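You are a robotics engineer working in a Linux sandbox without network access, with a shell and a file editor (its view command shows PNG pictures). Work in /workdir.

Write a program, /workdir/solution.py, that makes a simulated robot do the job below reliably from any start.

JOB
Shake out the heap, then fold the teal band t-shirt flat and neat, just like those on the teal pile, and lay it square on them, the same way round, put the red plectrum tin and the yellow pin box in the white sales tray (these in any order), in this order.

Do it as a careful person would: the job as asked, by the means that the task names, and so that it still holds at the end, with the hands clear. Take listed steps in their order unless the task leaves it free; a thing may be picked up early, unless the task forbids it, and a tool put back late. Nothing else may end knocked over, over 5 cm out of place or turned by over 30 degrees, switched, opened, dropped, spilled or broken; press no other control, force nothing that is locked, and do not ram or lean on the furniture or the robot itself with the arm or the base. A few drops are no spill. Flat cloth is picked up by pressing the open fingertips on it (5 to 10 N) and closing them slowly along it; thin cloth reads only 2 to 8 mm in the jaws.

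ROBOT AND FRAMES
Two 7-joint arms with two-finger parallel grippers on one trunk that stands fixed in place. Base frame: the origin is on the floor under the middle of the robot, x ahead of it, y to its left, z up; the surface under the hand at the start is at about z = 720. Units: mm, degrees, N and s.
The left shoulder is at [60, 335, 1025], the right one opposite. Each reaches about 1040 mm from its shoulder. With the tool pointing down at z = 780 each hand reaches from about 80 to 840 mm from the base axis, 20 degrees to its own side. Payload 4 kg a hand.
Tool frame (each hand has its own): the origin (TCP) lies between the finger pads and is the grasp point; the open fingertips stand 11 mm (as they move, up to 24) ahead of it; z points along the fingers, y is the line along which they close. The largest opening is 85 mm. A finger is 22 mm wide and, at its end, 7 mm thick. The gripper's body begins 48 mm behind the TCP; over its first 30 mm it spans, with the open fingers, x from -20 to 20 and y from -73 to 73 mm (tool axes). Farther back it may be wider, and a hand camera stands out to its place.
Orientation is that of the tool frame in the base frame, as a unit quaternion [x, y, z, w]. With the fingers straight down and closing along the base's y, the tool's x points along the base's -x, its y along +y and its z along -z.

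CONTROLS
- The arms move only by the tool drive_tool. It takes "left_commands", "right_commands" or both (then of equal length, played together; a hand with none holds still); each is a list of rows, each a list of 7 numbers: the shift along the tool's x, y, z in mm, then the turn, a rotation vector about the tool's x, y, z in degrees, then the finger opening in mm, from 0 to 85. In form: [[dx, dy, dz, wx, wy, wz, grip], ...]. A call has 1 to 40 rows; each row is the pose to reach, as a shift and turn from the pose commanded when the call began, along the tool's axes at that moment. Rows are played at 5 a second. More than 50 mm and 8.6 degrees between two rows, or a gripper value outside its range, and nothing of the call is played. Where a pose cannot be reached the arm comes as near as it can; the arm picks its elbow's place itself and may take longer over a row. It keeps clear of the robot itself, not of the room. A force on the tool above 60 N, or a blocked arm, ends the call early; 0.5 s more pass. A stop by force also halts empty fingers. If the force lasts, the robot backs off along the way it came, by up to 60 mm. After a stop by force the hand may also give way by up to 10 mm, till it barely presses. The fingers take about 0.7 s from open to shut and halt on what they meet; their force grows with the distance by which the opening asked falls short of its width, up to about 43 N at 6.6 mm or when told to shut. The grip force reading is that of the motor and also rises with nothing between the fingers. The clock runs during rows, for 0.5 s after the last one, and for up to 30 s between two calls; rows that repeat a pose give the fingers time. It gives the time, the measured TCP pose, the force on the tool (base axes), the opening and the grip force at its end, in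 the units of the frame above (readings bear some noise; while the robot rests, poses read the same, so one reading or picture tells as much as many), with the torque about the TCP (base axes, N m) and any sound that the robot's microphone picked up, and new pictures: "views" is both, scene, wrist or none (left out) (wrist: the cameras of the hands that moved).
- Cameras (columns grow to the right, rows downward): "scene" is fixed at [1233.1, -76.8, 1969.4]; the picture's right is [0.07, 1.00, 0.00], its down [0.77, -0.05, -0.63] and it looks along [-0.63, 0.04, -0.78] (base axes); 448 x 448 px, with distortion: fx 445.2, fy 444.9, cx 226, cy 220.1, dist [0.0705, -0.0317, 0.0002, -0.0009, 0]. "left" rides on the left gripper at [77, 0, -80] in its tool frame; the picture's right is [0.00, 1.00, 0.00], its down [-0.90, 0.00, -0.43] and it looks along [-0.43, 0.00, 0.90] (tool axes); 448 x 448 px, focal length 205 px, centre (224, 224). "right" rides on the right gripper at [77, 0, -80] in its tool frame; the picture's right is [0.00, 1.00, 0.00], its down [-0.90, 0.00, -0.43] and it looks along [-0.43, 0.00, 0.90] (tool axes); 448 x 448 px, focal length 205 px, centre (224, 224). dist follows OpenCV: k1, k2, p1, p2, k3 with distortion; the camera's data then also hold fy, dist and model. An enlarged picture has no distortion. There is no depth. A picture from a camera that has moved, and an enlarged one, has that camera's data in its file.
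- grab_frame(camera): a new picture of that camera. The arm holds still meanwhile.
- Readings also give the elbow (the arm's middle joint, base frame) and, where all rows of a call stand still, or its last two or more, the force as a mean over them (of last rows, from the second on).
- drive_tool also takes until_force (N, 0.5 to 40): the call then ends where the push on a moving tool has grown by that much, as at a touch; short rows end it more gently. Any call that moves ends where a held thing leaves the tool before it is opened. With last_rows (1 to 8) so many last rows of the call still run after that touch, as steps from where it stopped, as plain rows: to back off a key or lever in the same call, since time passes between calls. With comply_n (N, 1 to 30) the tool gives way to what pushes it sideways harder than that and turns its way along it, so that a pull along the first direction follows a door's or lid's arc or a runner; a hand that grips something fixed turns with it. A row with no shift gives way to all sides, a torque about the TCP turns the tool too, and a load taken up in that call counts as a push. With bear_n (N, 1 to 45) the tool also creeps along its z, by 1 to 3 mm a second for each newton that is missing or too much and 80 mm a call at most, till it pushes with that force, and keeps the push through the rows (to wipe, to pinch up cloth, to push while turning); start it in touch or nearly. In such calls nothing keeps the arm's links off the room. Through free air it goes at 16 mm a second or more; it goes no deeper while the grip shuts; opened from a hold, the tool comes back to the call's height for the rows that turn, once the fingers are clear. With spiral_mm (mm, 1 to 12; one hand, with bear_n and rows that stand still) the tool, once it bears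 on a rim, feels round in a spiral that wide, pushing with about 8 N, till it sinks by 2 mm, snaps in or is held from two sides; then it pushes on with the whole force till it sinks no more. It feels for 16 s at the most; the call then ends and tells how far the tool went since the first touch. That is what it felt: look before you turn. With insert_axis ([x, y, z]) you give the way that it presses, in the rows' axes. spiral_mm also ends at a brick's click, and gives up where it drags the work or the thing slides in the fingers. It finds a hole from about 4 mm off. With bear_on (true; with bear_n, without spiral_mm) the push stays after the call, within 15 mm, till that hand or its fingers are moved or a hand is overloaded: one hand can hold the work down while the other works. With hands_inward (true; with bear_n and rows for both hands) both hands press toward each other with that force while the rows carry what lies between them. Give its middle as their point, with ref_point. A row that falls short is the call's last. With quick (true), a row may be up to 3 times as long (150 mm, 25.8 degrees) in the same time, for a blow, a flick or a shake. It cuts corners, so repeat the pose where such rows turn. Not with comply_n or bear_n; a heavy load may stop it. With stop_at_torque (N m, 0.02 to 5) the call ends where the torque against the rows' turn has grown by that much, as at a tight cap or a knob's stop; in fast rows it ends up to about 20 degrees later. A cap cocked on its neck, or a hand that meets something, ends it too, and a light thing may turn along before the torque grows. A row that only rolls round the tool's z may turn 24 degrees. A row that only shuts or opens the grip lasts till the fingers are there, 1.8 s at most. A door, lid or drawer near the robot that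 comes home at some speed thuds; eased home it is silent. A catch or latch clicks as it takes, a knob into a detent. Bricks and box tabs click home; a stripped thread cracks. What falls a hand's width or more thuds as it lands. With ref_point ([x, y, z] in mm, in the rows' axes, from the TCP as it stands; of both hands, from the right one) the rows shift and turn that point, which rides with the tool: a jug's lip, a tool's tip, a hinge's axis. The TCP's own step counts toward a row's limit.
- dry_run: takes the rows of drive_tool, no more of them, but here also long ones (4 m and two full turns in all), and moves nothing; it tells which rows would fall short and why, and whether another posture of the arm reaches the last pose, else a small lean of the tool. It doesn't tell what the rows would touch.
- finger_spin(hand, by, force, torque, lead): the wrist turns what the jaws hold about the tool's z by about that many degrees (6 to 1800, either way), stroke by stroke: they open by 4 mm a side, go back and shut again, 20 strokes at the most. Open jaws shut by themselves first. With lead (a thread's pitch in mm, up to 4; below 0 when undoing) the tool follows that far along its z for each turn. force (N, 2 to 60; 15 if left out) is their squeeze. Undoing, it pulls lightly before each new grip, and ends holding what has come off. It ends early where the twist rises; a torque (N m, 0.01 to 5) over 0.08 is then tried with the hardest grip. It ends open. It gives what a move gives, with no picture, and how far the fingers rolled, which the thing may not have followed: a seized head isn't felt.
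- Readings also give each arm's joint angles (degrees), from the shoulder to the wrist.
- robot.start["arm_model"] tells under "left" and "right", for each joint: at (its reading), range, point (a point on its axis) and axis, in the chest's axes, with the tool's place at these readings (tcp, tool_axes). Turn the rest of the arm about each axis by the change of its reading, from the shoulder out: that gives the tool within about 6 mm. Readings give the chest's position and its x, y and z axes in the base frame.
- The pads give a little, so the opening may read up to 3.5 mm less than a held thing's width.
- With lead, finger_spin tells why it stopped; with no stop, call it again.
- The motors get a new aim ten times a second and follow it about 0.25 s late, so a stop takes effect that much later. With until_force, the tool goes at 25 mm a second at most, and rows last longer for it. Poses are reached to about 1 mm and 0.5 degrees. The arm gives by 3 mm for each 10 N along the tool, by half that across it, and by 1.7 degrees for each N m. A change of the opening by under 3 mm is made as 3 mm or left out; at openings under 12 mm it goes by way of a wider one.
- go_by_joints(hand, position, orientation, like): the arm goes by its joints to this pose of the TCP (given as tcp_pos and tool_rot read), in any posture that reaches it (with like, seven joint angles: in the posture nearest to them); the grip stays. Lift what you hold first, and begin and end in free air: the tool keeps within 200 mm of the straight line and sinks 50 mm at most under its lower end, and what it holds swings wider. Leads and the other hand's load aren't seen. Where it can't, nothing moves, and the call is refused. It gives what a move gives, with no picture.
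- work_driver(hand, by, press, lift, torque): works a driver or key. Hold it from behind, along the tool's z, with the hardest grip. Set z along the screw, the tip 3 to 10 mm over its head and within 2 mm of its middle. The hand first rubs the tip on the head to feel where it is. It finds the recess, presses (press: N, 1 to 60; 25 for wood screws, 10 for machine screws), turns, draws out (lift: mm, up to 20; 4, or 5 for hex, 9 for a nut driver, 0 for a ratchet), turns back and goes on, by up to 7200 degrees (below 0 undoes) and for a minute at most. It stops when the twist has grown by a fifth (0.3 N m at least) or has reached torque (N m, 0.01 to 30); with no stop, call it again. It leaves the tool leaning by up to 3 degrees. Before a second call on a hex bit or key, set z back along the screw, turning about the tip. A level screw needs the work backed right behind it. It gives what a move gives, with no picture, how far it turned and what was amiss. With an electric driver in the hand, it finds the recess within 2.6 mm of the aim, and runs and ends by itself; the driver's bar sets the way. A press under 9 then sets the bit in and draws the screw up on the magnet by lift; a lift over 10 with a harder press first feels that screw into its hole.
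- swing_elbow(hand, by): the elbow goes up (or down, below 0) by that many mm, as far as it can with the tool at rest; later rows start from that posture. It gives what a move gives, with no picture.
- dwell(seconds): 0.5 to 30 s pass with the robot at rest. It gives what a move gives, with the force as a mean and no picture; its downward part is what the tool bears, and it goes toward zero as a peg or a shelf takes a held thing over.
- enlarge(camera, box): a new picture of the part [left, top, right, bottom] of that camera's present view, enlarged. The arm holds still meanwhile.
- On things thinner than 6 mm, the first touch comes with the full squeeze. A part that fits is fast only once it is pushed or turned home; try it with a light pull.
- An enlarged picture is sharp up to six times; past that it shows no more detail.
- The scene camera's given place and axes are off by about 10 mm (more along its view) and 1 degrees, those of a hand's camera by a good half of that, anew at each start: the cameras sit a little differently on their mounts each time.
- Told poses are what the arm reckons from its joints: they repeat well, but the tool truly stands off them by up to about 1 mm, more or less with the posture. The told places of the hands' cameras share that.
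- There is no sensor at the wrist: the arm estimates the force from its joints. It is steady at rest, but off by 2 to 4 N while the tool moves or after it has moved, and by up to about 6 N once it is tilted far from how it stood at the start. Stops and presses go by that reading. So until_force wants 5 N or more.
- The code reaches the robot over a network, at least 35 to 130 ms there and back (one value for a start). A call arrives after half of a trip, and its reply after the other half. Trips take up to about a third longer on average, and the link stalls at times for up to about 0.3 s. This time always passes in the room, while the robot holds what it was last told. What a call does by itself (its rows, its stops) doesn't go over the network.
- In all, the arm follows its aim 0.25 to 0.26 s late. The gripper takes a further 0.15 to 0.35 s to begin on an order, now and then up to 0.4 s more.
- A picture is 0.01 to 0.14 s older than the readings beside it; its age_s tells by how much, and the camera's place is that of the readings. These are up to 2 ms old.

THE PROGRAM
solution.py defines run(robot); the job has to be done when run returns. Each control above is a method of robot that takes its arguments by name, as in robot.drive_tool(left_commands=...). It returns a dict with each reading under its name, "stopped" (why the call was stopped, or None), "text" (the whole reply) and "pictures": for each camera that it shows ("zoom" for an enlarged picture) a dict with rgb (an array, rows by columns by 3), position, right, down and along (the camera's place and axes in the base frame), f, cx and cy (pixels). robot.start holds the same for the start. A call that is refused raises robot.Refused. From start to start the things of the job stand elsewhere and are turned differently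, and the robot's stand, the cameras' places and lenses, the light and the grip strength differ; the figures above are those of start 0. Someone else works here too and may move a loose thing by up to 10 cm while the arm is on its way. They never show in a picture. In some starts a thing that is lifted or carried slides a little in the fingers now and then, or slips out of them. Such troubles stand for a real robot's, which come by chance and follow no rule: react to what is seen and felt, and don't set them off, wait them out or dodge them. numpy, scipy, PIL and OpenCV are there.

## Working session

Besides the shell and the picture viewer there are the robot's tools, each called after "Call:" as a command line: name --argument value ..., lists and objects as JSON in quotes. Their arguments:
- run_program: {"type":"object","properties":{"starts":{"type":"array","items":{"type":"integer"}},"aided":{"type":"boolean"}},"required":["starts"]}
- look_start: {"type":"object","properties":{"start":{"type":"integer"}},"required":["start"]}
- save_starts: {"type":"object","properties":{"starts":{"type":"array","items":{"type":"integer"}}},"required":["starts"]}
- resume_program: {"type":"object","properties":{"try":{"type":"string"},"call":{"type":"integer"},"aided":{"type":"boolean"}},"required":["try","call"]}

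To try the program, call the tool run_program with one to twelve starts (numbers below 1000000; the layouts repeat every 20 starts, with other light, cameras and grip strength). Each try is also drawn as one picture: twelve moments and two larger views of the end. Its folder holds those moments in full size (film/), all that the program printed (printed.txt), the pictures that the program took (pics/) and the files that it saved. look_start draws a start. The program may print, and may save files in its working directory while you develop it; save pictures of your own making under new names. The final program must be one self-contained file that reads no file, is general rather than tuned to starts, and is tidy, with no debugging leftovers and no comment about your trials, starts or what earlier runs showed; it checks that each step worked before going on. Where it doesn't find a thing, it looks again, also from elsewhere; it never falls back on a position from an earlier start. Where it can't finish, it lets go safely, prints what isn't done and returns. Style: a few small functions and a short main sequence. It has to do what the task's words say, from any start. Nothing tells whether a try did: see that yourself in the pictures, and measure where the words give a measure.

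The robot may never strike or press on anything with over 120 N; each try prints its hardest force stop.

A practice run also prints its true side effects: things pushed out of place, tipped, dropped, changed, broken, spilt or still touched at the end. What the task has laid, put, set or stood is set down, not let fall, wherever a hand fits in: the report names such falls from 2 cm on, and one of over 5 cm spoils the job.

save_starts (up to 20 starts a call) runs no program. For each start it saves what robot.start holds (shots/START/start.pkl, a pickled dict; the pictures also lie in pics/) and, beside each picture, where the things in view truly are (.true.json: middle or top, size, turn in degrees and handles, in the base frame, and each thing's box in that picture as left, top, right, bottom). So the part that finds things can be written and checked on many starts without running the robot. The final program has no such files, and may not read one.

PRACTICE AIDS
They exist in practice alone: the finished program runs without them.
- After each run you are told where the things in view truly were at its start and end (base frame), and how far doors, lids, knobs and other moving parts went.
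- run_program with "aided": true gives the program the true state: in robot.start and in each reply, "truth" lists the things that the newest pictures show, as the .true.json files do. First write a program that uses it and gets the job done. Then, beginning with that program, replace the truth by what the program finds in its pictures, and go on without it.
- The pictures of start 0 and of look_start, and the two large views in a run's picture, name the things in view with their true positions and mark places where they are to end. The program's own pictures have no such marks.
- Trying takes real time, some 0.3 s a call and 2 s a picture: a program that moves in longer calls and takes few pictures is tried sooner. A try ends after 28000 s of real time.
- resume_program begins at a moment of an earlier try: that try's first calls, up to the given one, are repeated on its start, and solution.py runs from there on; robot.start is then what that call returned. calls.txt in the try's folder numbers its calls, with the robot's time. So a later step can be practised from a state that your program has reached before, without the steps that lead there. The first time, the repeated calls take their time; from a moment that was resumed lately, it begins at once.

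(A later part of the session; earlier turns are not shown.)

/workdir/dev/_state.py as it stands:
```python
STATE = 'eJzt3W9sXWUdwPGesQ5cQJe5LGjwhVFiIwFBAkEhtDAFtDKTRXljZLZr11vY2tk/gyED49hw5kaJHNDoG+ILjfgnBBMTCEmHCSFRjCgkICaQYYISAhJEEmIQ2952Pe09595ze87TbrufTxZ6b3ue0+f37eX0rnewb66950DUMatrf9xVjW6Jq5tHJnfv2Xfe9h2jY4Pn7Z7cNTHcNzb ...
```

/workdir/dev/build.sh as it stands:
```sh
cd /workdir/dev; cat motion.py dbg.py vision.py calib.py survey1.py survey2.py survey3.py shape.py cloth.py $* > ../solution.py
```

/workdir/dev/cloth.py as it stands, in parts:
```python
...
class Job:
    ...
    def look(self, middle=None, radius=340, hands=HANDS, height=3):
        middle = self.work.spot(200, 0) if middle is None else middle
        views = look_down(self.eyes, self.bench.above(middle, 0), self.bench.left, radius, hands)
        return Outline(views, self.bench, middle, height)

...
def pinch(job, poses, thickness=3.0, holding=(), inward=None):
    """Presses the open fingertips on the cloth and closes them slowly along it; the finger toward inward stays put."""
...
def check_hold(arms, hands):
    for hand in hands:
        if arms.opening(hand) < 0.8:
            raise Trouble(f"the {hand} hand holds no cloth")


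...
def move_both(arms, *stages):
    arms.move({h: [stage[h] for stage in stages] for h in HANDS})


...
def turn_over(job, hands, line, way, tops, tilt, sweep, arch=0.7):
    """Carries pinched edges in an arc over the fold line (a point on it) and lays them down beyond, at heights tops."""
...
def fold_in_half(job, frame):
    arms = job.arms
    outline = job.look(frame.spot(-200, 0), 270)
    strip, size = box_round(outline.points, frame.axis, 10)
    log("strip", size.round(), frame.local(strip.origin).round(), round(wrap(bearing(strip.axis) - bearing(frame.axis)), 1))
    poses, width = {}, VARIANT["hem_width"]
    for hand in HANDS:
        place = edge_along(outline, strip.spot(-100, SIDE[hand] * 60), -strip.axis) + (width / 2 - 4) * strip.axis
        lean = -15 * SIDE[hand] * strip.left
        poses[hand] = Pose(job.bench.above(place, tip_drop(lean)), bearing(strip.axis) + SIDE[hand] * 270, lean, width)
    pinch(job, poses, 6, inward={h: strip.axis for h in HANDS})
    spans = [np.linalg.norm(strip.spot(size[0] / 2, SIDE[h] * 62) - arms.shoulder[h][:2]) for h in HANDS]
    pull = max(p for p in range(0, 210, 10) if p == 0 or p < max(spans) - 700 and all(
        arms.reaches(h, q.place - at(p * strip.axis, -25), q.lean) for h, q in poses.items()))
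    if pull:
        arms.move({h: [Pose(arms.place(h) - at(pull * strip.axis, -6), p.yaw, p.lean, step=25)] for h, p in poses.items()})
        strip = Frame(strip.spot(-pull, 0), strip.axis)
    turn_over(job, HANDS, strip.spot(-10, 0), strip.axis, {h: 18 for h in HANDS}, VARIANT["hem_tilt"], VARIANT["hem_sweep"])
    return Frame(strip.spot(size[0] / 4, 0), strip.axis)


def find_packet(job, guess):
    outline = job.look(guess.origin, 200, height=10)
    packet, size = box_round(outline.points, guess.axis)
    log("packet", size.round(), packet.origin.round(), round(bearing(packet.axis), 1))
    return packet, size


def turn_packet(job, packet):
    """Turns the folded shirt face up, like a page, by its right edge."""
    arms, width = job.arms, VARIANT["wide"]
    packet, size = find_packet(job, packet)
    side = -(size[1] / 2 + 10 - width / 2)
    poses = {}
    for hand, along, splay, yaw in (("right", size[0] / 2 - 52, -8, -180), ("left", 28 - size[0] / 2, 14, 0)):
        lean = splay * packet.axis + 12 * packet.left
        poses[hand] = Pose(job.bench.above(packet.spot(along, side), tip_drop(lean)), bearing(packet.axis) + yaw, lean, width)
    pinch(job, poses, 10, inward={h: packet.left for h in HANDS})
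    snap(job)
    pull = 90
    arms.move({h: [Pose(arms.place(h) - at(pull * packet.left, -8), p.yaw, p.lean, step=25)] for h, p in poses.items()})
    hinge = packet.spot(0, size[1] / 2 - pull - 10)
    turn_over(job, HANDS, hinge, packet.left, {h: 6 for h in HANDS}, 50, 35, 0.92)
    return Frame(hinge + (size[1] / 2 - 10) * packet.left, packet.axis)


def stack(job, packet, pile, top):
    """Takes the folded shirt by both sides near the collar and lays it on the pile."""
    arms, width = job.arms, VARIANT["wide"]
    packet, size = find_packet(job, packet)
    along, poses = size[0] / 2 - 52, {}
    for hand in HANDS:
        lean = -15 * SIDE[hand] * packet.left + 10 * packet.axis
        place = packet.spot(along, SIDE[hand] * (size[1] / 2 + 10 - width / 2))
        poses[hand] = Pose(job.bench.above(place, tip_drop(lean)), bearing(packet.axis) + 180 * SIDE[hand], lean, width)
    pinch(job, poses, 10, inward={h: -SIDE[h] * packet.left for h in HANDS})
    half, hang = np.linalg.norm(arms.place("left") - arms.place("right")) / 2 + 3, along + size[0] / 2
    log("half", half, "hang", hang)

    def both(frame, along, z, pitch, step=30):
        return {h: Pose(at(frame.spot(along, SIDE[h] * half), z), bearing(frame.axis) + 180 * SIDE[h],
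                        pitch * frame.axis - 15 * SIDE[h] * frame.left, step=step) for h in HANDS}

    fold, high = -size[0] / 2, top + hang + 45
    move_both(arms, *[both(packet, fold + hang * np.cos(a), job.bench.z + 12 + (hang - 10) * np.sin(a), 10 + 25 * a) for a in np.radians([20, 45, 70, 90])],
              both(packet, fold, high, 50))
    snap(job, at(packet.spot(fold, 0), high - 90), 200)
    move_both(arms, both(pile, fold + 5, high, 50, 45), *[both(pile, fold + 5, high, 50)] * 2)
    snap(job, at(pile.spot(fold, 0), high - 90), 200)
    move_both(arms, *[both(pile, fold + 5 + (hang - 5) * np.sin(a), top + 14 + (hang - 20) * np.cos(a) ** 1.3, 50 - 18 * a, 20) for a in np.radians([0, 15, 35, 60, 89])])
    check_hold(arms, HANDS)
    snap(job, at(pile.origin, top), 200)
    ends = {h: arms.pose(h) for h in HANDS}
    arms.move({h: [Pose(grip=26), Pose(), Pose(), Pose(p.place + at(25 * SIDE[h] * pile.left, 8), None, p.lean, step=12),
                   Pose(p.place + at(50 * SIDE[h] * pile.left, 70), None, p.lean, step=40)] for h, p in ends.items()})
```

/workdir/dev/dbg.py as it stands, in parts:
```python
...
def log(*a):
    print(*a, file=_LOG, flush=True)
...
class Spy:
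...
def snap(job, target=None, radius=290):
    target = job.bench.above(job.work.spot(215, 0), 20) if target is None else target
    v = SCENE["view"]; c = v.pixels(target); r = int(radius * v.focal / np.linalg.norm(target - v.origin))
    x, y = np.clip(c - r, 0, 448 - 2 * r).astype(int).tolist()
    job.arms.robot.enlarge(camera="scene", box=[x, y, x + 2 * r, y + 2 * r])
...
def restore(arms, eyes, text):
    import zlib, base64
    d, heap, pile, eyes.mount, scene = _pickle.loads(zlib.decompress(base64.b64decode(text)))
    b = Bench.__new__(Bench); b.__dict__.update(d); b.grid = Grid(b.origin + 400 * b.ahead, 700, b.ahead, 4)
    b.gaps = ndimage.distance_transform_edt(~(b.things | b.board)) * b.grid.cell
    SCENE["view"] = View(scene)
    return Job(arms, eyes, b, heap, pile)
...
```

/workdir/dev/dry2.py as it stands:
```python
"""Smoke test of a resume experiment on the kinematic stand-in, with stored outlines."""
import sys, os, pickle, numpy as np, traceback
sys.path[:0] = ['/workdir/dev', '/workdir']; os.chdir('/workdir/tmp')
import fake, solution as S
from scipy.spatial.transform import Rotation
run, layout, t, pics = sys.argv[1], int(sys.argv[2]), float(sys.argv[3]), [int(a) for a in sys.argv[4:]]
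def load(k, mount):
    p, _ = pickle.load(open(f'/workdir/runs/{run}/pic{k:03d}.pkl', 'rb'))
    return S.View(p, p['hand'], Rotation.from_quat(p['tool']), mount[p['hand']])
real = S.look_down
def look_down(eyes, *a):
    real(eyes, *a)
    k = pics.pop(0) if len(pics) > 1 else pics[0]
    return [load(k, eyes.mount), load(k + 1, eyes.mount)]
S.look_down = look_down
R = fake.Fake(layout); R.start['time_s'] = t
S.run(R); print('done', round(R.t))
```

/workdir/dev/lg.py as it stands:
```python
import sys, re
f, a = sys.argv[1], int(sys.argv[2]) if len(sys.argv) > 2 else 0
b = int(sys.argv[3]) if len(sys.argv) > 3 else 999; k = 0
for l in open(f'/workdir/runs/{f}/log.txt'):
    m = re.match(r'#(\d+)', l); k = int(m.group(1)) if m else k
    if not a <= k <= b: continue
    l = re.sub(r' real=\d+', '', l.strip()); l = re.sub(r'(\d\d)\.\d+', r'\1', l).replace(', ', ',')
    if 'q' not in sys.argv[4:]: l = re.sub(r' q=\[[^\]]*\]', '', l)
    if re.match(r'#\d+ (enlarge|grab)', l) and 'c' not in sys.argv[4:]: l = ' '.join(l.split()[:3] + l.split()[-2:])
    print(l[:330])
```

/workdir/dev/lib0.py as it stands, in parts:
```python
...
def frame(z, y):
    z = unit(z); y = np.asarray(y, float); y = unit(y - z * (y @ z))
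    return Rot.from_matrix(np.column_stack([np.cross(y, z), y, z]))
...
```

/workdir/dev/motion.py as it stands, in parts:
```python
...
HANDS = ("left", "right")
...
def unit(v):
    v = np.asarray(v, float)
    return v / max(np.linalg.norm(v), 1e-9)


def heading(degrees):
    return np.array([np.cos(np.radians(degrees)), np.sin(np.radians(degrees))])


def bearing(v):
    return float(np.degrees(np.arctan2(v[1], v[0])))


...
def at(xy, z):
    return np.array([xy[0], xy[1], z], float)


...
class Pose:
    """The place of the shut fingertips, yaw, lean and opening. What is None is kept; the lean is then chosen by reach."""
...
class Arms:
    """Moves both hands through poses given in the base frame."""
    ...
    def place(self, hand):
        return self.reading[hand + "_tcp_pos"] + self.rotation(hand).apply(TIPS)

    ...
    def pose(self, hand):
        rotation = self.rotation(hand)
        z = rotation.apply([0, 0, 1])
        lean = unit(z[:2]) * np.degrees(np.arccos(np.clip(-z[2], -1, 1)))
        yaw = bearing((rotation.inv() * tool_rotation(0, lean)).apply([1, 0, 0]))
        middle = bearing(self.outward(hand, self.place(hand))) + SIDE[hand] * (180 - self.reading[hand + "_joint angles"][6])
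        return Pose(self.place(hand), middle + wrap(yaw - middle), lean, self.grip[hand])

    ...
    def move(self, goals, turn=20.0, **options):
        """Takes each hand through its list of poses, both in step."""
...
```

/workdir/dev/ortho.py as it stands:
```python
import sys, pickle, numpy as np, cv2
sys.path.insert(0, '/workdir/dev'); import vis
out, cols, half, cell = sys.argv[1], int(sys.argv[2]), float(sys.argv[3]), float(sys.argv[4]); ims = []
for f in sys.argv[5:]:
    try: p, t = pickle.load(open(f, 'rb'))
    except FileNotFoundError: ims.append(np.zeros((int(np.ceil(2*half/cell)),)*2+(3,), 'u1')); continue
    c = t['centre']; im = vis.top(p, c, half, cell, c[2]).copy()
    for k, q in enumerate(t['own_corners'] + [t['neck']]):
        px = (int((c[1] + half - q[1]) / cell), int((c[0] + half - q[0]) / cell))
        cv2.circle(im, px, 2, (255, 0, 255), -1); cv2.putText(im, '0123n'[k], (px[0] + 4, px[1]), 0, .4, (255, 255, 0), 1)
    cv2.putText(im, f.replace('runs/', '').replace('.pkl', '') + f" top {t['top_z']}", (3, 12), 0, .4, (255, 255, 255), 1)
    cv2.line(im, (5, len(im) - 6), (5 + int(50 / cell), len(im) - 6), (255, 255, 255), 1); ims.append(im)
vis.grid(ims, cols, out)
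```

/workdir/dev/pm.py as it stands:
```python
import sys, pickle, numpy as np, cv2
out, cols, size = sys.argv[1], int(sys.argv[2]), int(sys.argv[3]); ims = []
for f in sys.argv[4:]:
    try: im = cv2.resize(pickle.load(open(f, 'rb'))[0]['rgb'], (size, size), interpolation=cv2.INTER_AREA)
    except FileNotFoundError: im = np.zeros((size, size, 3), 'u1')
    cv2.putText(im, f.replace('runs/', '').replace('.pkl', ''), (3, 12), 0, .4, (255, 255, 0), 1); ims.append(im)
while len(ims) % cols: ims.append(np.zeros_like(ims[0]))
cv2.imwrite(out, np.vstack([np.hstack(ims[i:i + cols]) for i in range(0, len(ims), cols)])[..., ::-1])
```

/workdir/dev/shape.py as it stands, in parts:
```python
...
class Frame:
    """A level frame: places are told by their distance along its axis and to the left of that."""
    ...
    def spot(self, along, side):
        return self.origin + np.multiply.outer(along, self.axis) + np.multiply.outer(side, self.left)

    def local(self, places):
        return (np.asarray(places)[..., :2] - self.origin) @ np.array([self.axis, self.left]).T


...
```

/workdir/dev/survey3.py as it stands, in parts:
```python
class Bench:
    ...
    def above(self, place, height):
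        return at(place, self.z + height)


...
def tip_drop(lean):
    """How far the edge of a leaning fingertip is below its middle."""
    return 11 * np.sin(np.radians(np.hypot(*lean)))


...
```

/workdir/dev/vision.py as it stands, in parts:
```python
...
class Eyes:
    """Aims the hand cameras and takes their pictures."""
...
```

View /workdir/v/b.png

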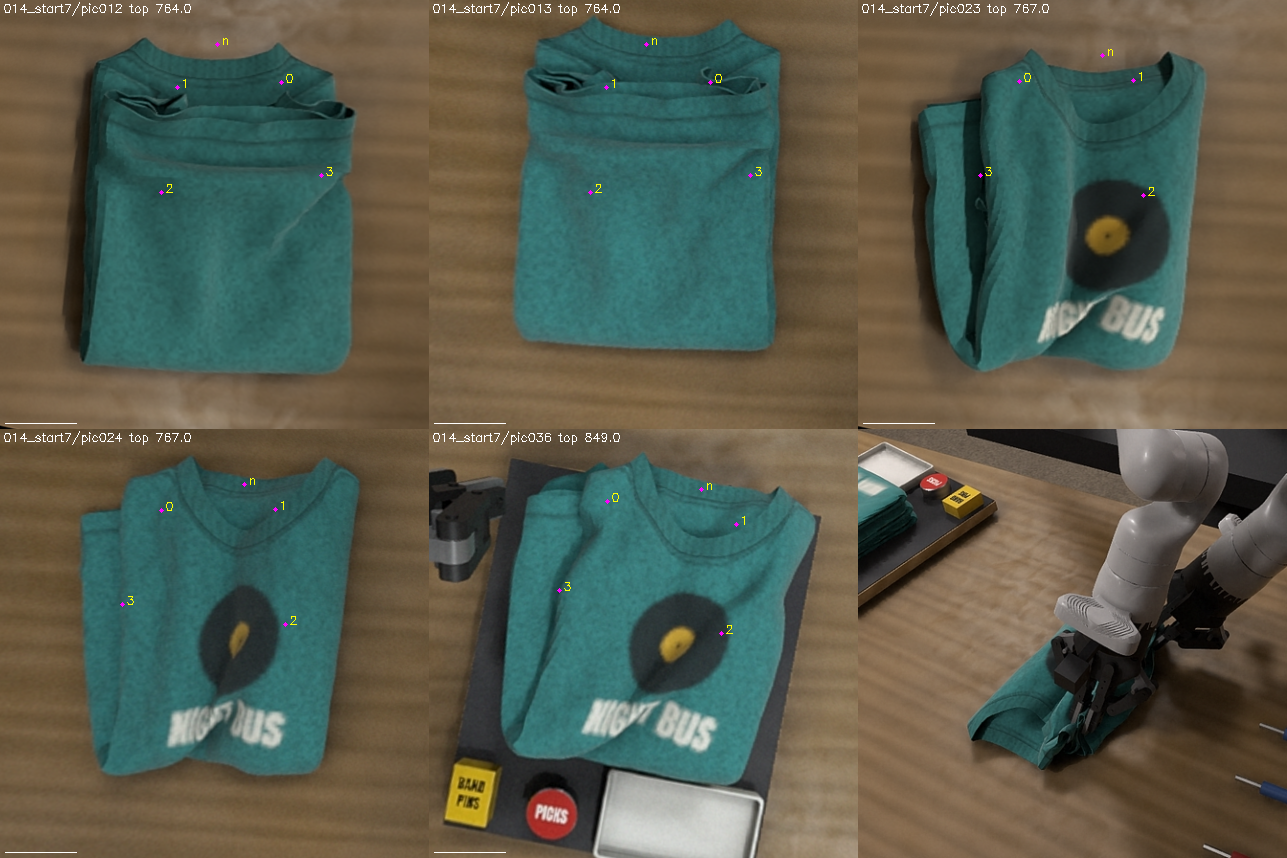

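```bash
cd /workdir; cat >> dev/cloth.py <<'E'


def flip_onto(job, packet, pile, top):
    """Lifts the folded shirt by its right edge and lays it down face up."""
    arms, width = job.arms, VARIANT["wide"]
    packet, size = find_packet(job, packet)
    grips = {"right": (size[0] / 2 - 50, -8, -180), "left": (28 - size[0] / 2, 12, 0)}
    poses = {}
    for hand, (along, splay, yaw) in grips.items():
        lean = splay * packet.axis + 15 * packet.left
        poses[hand] = Pose(job.bench.above(packet.spot(along, width / 2 - 10 - size[1] / 2), tip_drop(lean)), bearing(packet.axis) + yaw, lean, width)
    pinch(job, poses, 10, inward={h: packet.left for h in HANDS})
    held = {h: packet.local(arms.place(h)) for h in HANDS}
    side = np.mean([p[1] for p in held.values()])
    hang = size[1] / 2 - side
    log("held", held, "hang", hang)

    def both(frame, side, z, tilt, step=30):
        return {h: Pose(at(frame.spot(held[h][0], side), z), bearing(frame.axis) + yaw, splay * frame.axis - tilt * frame.left, step=step)
                for h, (_, splay, yaw) in grips.items()}

    high, start = top + hang + 35, -size[1] / 2 - 15
    move_both(arms, both(packet, side, job.bench.z + 60, -10), both(packet, side + 20, job.bench.z + hang + 20, 0), both(packet, side, high, 5),
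              both(pile, start, high, 25, 45), *[both(pile, start, high, 25)] * 2)
    snap(job, at(pile.spot(0, start), high - 90), 200)
    move_both(arms, *[both(pile, start + (hang + 15) * np.sin(a), top + 22 + (hang - 28) * np.cos(a) ** 1.3, 25 + 18 * a, 20) for a in np.radians([0, 15, 35, 60, 89])])
    check_hold(arms, HANDS)
    snap(job, at(pile.origin, top), 200)
    ends = {h: arms.pose(h) for h in HANDS}
    arms.move({h: [Pose(grip=22), Pose(), Pose(), Pose(p.place + at(35 * pile.left, 12), None, p.lean, step=12),
                   Pose(p.place + at(70 * pile.left, 70), None, p.lean, step=40)] for h, p in ends.items()})
E
python3 - <<'E'
t=open('/workdir/dev/cloth.py').read()
t=t.replace('''    turn_over(job, HANDS, strip.spot(-10, 0), strip.axis,''','''    turn_over(job, HANDS, strip.spot(-10, 0), unit(strip.axis + VARIANT["skew"] / 400 * strip.left),''')
open('/workdir/dev/cloth.py','w').write(t)
E
cat > dev/e7.py <<'E'
VARIANT = dict(across=1, width=32, tilt=20, sweep=25, hem_width=40, hem_tilt=20, hem_sweep=30, wide=46, sweep_end=40, skew=12)
def run(robot):
    robot = Spy(robot); arms = Arms(robot); eyes = Eyes(arms); job = restore(arms, eyes, STATE)
    log("clock", _time.strftime("%X"), robot.start["time_s"])
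    pile = Frame([546, -391], heading(-10))
    try:
        packet = fold_in_half(job, Frame([738, 27], heading(1)))
        flip_onto(job, packet, pile, 810)
        look_down(eyes, at(pile.origin, 830), pile.left, 170)
    except Trouble as trouble:
        log("TROUBLE", trouble); print(trouble)
        arms.move({h: [Pose(grip=60), Pose(arms.place(h) + [0, 0, 100])] for h in HANDS}); job.look()
    log("clock", _time.strftime("%X"))
E
sh dev/build.sh _state.py e7.py; python3 dev/dry2.py 008_start7 7 158 80 912; grep -v enlarge tmp/log.txt | cut -c1-220 | tail -14
```

```text
done 43
#12 t=17.6 real=0 n=8 l [708.7, 91.5, 844.8] F[0.0, 0.0, 0.0] o=24.0 q=[0, 0, 0, 0, 0, 0, -130] r [709.8, -45.6, 844.6] F[0.0, 0.0, 0.0] o=24.0 q=[0, 0, 0, 0, 0, 0, -142] 
#13 t=19.6 real=0 n=7 l [533.6, 151.1, 1018.0] F[0.0, 0.0, 0.0] o=85.0 q=[0, 0, 0, 0, 0, 0, -43] r [531.5, -119.8, 1018.0] F[0.0, 0.0, 0.0] o=85.0 q=[0, 0, 0, 0, 0, 0, -51] 
packet [220. 173.] [598.  12.] -1.0
#16 t=22.4 real=0 n=11 l [509.6, -65.9, 755.8] F[0.0, 0.0, 0.0] o=46.0 q=[0, 0, 0, 0, 0, 0, 121] r [660.1, -68.5, 755.7] F[0.0, 0.0, 0.0] o=46.0 q=[0, 0, 0, 0, 0, 0, -54] 
#17 t=23.6 real=0 n=3 l [509.6, -65.9, 755.8] F[0.0, 0.0, 0.0] o=46.0 q=[0, 0, 0, 0, 0, 0, 121] r [660.1, -68.5, 755.7] F[0.0, 0.0, 0.0] o=46.0 q=[0, 0, 0, 0, 0, 0, -54] 
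#18 t=24.8 real=0 n=3 l [509.6, -65.9, 755.8] F[0.0, 0.0, 0.0] o=46.0 q=[0, 0, 0, 0, 0, 0, 121] r [660.1, -68.5, 755.7] F[0.0, 0.0, 0.0] o=46.0 q=[0, 0, 0, 0, 0, 0, -54] 
#19 t=26.0 real=0 n=3 l [509.6, -65.9, 755.8] F[0.0, 0.0, 0.0] o=46.0 q=[0, 0, 0, 0, 0, 0, 121] r [660.1, -68.5, 755.7] F[0.0, 0.0, 0.0] o=46.0 q=[0, 0, 0, 0, 0, 0, -54] 
#20 t=28.4 real=0 n=9 l [510.0, -44.9, 755.8] F[0.0, 0.0, 0.0] o=3.0 q=[0, 0, 0, 0, 0, 0, 122] r [660.5, -47.5, 755.7] F[0.0, 0.0, 0.0] o=3.0 q=[0, 0, 0, 0, 0, 0, -55] 
held {'left': array([-82.08430531, -52.74572165]), 'right': array([ 60.20315977, -52.69347375])} hang 139.4312561839822
#21 t=33.6 real=0 n=23 l [442.2, -461.6, 1002.1] F[0.0, 0.0, 0.0] o=3.0 q=[0, 0, 0, 0, 0, 0, 102] r [592.6, -492.2, 1006.0] F[0.0, 0.0, 0.0] o=3.0 q=[0, 0, 0, 0, 0, 0, -22] 
#23 t=37.4 real=1 n=16 l [473.4, -305.4, 846.6] F[0.0, 0.0, 0.0] o=3.0 q=[0, 0, 0, 0, 0, 0, 105] r [619.5, -331.1, 847.1] F[0.0, 0.0, 0.0] o=3.0 q=[0, 0, 0, 0, 0, 0, -41] 
#25 t=39.8 real=1 n=9 l [485.6, -236.5, 916.6] F[0.0, 0.0, 0.0] o=22.0 q=[0, 0, 0, 0, 0, 0, 109] r [628.1, -262.2, 918.0] F[0.0, 0.0, 0.0] o=22.0 q=[0, 0, 0, 0, 0, 0, -52] 
#26 t=43.0 real=1 n=13 l [502.8, -249.8, 1083.3] F[0.0, 0.0, 0.0] o=85.0 q=[0, 0, 0, 0, 0, 0, -69] r [457.1, -508.9, 1083.3] F[0.0, 0.0, 0.0] o=85.0 q=[0, 0, 0, 0, 0, 0, -21] 
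clock 01:52:18
```

Call:
resume_program --try "008_start7" --call 79 --aided true

```text
start 7: the program ran to its end; ended at 206 s after 24 calls; force stops 0; side effects: none; picture: runs/015_start7/film.png
truly, at the start (base frame, mm): teal band t-shirt middle [388.0, 468.0, 751.0], its own corners (two of the hem, then the upper outer ends) [[390.0, 400.0, 722.0], [386.0, 459.0, 721.0], [486.0, 501.0, 721.0], [313.0, 414.0, 721.0]], the middle of its top edge [398.0, 568.0, 722.0], 21% lying open; red plectrum tin middle [387.0, -318.0, 758.0], turned -101.0 degrees; tray top [375.0, -422.0, 752.0], turned -101.0 degrees; yellow pin box middle [402.0, -252.0, 759.0], turned -101.0 degrees; folded teal t-shirt middle [546.0, -391.0, 800.0], turned -100.0 degrees; folded teal t-shirt middle [552.0, -395.0, 779.0], turned -99.0 degrees; folded teal t-shirt middle [545.0, -399.0, 758.0], turned -102.0 degrees; black merch board middle [502.0, -382.0, 734.0], turned -101.0 degrees; blue lead plug middle [570.0, 347.0, 727.0], turned -178.0 degrees; white sales tray middle [375.0, -422.0, 756.0], turned -101.0 degrees; blue lead plug middle [640.0, 347.0, 727.0], turned -1.0 degrees; red lead plug middle [720.0, 347.0, 727.0], turned -1.0 degrees; red lead plug middle [780.0, 347.0, 727.0], turned -178.0 degrees; blue jack lead middle [606.0, 500.0, 724.0]
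truly, at the end (base frame, mm): teal band t-shirt middle [540.0, -388.0, 826.0], its own corners (two of the hem, then the upper outer ends) [[639.0, -383.0, 826.0], [634.0, -411.0, 823.0], [590.0, -310.0, 821.0], [575.0, -336.0, 829.0]], the middle of its top edge [646.0, -427.0, 813.0], 24% lying open; red plectrum tin middle [387.0, -318.0, 758.0], turned -101.0 degrees; tray top [375.0, -422.0, 752.0], turned -101.0 degrees; yellow pin box middle [402.0, -252.0, 759.0], turned -101.0 degrees; folded teal t-shirt middle [546.0, -391.0, 800.0], turned -100.0 degrees; folded teal t-shirt middle [552.0, -395.0, 779.0], turned -99.0 degrees; white sales tray middle [375.0, -422.0, 756.0], turned -101.0 degrees; folded teal t-shirt middle [545.0, -399.0, 758.0], turned -102.0 degrees; black merch board middle [502.0, -382.0, 734.0], turned -101.0 degrees
```

```bash
cd /workdir; python3 dev/lg.py 015_start7 12 50 c; rm -f v/b.png; python3 dev/pm.py v/b.png 3 420 $(ls runs/015_start7/pic*.pkl | tail -n +4)
```

```text
#12 enlarge left [[682,-24,739],[682,48,740],[604,53,739],[616,-61,734]] [707,12,722] 0.28 763
#13 enlarge right [[682,-24,739],[682,48,740],[604,53,739],[616,-61,734]] [707,12,722] 0.28 763
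packet [220. 176.] [597.  15.] -0.5
#14 t=183 n=11 l [507,-64,756] F[0.7,0.9,-2.1] o=46 r [660,-65,757] F[0.4,-1.2,0.1] o=46
#15 t=184 n=3 l [510,-64,749] F[-1.7,-0.6,5.9] o=47 r [659,-63,750] F[-1.0,-0.7,3.9] o=46
#16 t=187 n=9 l [512,-43,750] F[0.8,-2.0,5.8] o=7.5 r [659,-41,750] F[-0.1,-2.5,6.8] o=8.4
held {'left': array([-79,-52]),'right': array([ 59,-50])} hang 139
#17 t=193 n=23 l [445,-461,994] F[1.7,1.6,-2.1] o=6.4 r [591,-491,1001] F[-0.4,1.1,-0.1] o=7.2
#18 enlarge scene [[615,-501,944],[634,-413,823],[588,-311,822],[546,-494,985]] [636,-512,906] 0.23 1000
#19 t=197 n=15 l [475,-307,847] F[0.9,0.8,-1.2] o=6.1 r [620,-331,847] F[-1.6,1.7,0.0] o=6.7
#20 enlarge scene [[640,-385,829],[634,-411,823],[589,-310,822],[575,-341,835]] [646,-427,813] 0.23 851
#21 t=201 n=9 l [486,-239,917] F[0.1,-0.3,-1.5] o=22 r [628,-263,918] F[-0.5,1.4,-0.5] o=22
#22 t=205 n=13 l [502,-249,1082] F[0.0,0.8,-2.2] o=85 r [457,-508,1083] F[0.4,-2.6,-0.5] o=85
#23 enlarge left [[639,-383,826],[634,-411,823],[590,-310,821],[575,-336,829]] [646,-427,813] 0.24 851
#24 enlarge right [[639,-383,826],[634,-411,823],[590,-310,821],[575,-336,829]] [646,-427,813] 0.24 851
clock 01:57:29
```

View /workdir/v/b.png

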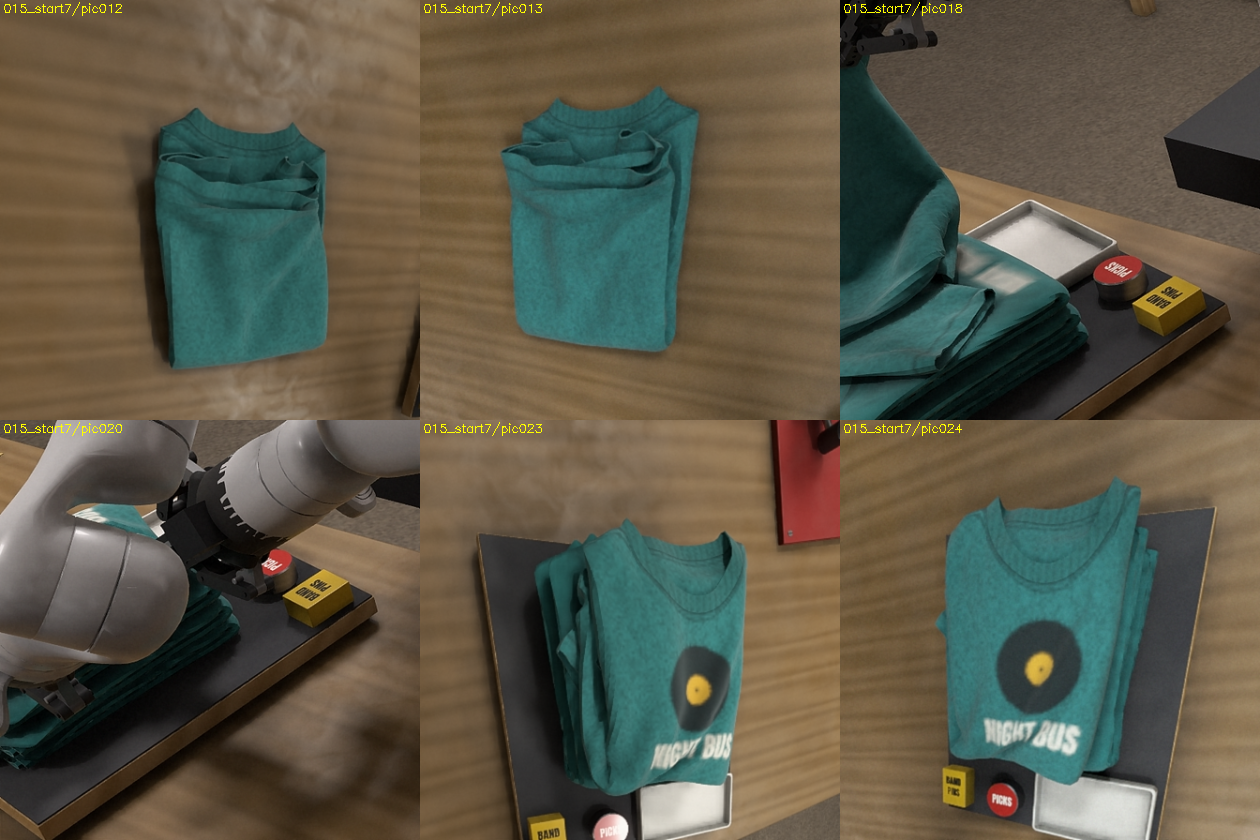

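```bash
cd /workdir; python3 - <<'E'
t=open('/workdir/dev/cloth.py').read()
t=t[:t.index('def flip_onto')].rstrip()+'\n'
i,j=t.index('def turn_packet'),t.index('def stack(job')
t=t[:i]+'''def turn_packet(job, packet):
    """Turns the folded shirt face up, like a page, by its right edge."""
    arms, width = job.arms, VARIANT["wide"]
    packet, size = find_packet(job, packet)
    side = -(size[1] / 2 + 10 - width / 2)
    poses = {}
    for hand, along, splay, yaw in (("right", size[0] / 2 - 50, -8, -180), ("left", 28 - size[0] / 2, 12, 0)):
        lean = splay * packet.axis + 15 * packet.left
        poses[hand] = Pose(job.bench.above(packet.spot(along, side), tip_drop(lean)), bearing(packet.axis) + yaw, lean, width)
    pinch(job, poses, 10, inward={h: packet.left for h in HANDS})
    pull, goals = 90, {}
    for hand, p in poses.items():
        along, side = packet.local(arms.place(hand))
        flap = size[1] / 2 - side
        goals[hand] = [Pose(job.bench.above(packet.spot(along, side - pull), 20), p.yaw, p.lean, step=30)] + [
            Pose(job.bench.above(packet.spot(along, side - pull + flap * (1 - np.cos(a)) + VARIANT["drag"] * (a / np.pi) ** 2), 22 + (flap - 27) * np.sin(a)),
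                 p.yaw, p.lean - 60 * a / np.pi * packet.left, step=70) for a in np.linspace(0, np.pi, 9)[1:]]
    arms.move(goals)
    check_hold(arms, HANDS)
    snap(job, job.bench.above(packet.spot(0, 90), 10), 170)
    ends = {h: arms.pose(h) for h in HANDS}
    arms.move({h: [Pose(grip=22), Pose(), Pose(), Pose(p.place + at(35 * packet.left, 12), None, p.lean, step=12),
                   Pose(p.place + at(70 * packet.left, 70), None, p.lean, step=40)] for h, p in ends.items()})
    return Frame(packet.spot(0, size[1] - pull + 15), packet.axis)


'''+t[j:]
open('/workdir/dev/cloth.py','w').write(t)
E
sed -i 's/skew=12/skew=5, drag=18/; s/        flip_onto(job, packet, pile, 810)/        stack(job, turn_packet(job, packet), pile, 810)/' dev/e7.py
sh dev/build.sh _state.py e7.py; python3 dev/dry2.py 008_start7 7 158 80 912; grep TROUBLE tmp/log.txt
```

```text
done 58
```

Call:
resume_program --try "008_start7" --call 79 --aided true

```text
start 7: the program ran to its end; ended at 222 s after 35 calls; force stops 0; side effects: none; picture: runs/016_start7/film.png
truly, at the start (base frame, mm): teal band t-shirt middle [388.0, 468.0, 751.0], its own corners (two of the hem, then the upper outer ends) [[390.0, 400.0, 722.0], [386.0, 459.0, 721.0], [486.0, 501.0, 721.0], [313.0, 414.0, 721.0]], the middle of its top edge [398.0, 568.0, 722.0], 21% lying open; red plectrum tin middle [387.0, -318.0, 758.0], turned -101.0 degrees; tray top [375.0, -422.0, 752.0], turned -101.0 degrees; yellow pin box middle [402.0, -252.0, 759.0], turned -101.0 degrees; folded teal t-shirt middle [546.0, -391.0, 800.0], turned -100.0 degrees; folded teal t-shirt middle [552.0, -395.0, 779.0], turned -99.0 degrees; folded teal t-shirt middle [545.0, -399.0, 758.0], turned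 -102.0 degrees; black merch board middle [502.0, -382.0, 734.0], turned -101.0 degrees; blue lead plug middle [570.0, 347.0, 727.0], turned -178.0 degrees; white sales tray middle [375.0, -422.0, 756.0], turned -101.0 degrees; blue lead plug middle [640.0, 347.0, 727.0], turned -1.0 degrees; red lead plug middle [720.0, 347.0, 727.0], turned -1.0 degrees; red lead plug middle [780.0, 347.0, 727.0], turned -178.0 degrees; blue jack lead middle [606.0, 500.0, 724.0]
truly, at the end (base frame, mm): teal band t-shirt middle [540.0, -390.0, 823.0], its own corners (two of the hem, then the upper outer ends) [[644.0, -359.0, 812.0], [629.0, -445.0, 823.0], [549.0, -449.0, 820.0], [571.0, -322.0, 823.0]], the middle of its top edge [650.0, -419.0, 812.0], 28% lying open; red plectrum tin middle [387.0, -318.0, 758.0], turned -101.0 degrees; tray top [375.0, -422.0, 752.0], turned -101.0 degrees; yellow pin box middle [402.0, -252.0, 759.0], turned -101.0 degrees; folded teal t-shirt middle [546.0, -391.0, 800.0], turned -100.0 degrees; folded teal t-shirt middle [552.0, -395.0, 779.0], turned -99.0 degrees; white sales tray middle [375.0, -422.0, 756.0], turned -101.0 degrees; folded teal t-shirt middle [545.0, -399.0, 758.0], turned -102.0 degrees; black merch board middle [502.0, -382.0, 734.0], turned -101.0 degrees
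```

```bash
cd /workdir; python3 dev/lg.py 016_start7 12 50 c; rm -f v/b.png; python3 dev/pm.py v/b.png 4 330 $(ls runs/016_start7/pic*.pkl | tail -n +4)
```

```text
#12 enlarge left [[684,-23,732],[685,43,735],[605,53,740],[614,-59,733]] [707,13,722] 0.28 758
#13 enlarge right [[684,-23,732],[685,43,735],[605,53,740],[614,-59,733]] [707,13,722] 0.28 758
packet [219. 175.] [597.  16.] -1.5
#14 t=180 n=11 l [505,-64,756] F[2.4,0.4,-0.7] o=46 r [655,-65,753] F[0.7,0.2,-0.6] o=46
#15 t=182 n=3 l [507,-63,749] F[-1.5,-0.2,4.1] o=46 r [656,-64,750] F[-1.8,-3.3,7.1] o=46
#16 t=184 n=9 l [510,-43,751] F[-0.7,-1.3,6.1] o=7.5 r [657,-43,751] F[-2.2,-1.8,8.9] o=7.2
#17 t=188 n=12 l [515,195,753] F[1.5,2.0,0.3] o=6.7 r [649,171,760] F[-2.3,-0.5,2.0] o=6.7
#18 enlarge scene [[693,145,726],[686,58,739],[609,59,732],[622,174,738]] [706,93,724] 0.25 763
#19 t=191 n=9 l [517,265,823] F[0.6,0.3,-2.2] o=21 r [647,238,825] F[0.0,0.1,1.1] o=21
#20 t=194 n=13 l [534,251,1018] F[1.5,1.1,-2.7] o=85 r [532,-19,1019] F[-1.8,0.3,-0.3] o=85
#21 enlarge left [[693,156,723],[687,61,736],[610,61,732],[621,192,734]] [705,98,722] 0.29 756
#22 enlarge right [[693,156,723],[687,61,736],[610,61,732],[621,192,734]] [705,98,722] 0.29 756
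packet [214. 193.] [601. 123.] -5.0
#23 t=197 n=4 l [659,208,755] F[0.1,1.0,-1.5] o=46 r [644,28,755] F[0.6,-0.1,0.0] o=46
#24 t=198 n=3 l [661,206,749] F[-4.3,4.0,6.5] o=47 r [645,31,750] F[-3.7,-2.0,6.2] o=46
#25 t=201 n=9 l [661,183,750] F[-0.5,3.0,7.1] o=8.1 r [650,51,752] F[-0.2,-3.1,7.1] o=6.7
half 63 hang 162
#26 t=207 n=15 l [483,201,1027] F[-0.1,1.6,-3.2] o=7.2 r [469,65,1026] F[1.0,0.4,-0.7] o=6.4
#27 enlarge scene [[542,179,1016],[528,91,1020],[470,79,973],[468,196,983]] [546,117,1033] 0.15 1053
#28 t=212 n=14 l [437,-302,1032] F[-0.9,1.6,-4.4] o=7.2 r [417,-438,1032] F[0.6,1.1,0.6] o=6.4
#29 enlarge scene [[496,-329,1023],[477,-416,1023],[415,-423,981],[424,-308,987]] [497,-391,1036] 0.15 1056
#30 t=217 n=17 l [602,-329,847] F[-1.9,3.4,0.7] o=7.2 r [579,-467,848] F[-0.1,-0.8,3.3] o=6.4
#31 enlarge scene [[645,-364,821],[629,-441,823],[549,-451,816],[571,-326,821]] [651,-420,816] 0.25 852
#32 t=219 n=8 l [611,-279,915] F[-0.7,1.0,-1.8] o=26 r [571,-516,917] F[-0.7,1.3,0.3] o=26
#33 t=221 n=4 l [502,-250,1084] F[0.0,1.0,-1.2] o=85 r [457,-509,1084] F[-0.6,-0.5,0.3] o=85
#34 enlarge left [[644,-359,812],[629,-445,823],[549,-449,820],[571,-322,823]] [650,-419,812] 0.28 846
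#35 enlarge right [[644,-359,812],[629,-445,823],[549,-449,820],[571,-322,823]] [650,-419,812] 0.28 846
clock 02:09:19
```

View /workdir/v/b.png

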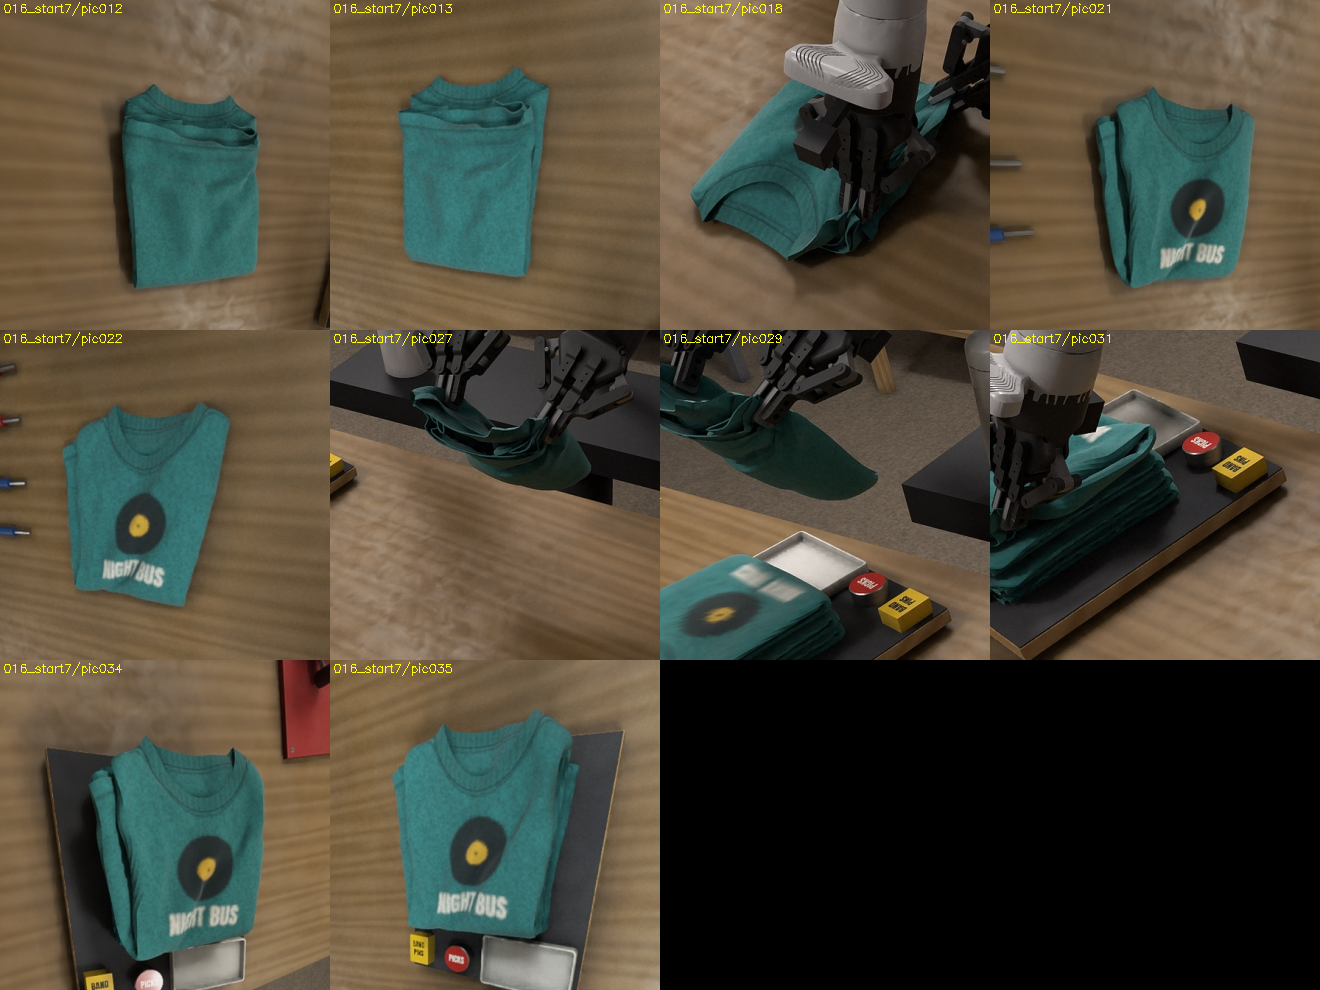

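```bash
cd /workdir; rm -f v/b.png; python3 dev/ortho.py v/b.png 3 150 0.7 runs/016_start7/pic0{12,21,34,13,22,35}.pkl; ls runs/016_start7/film
```

```text
00_154s.png
01_163s.png
02_163s.png
03_172s.png
04_182s.png
05_182s.png
06_195s.png
07_195s.png
08_207s.png
09_219s.png
10_219s.png
11_222s.png
```

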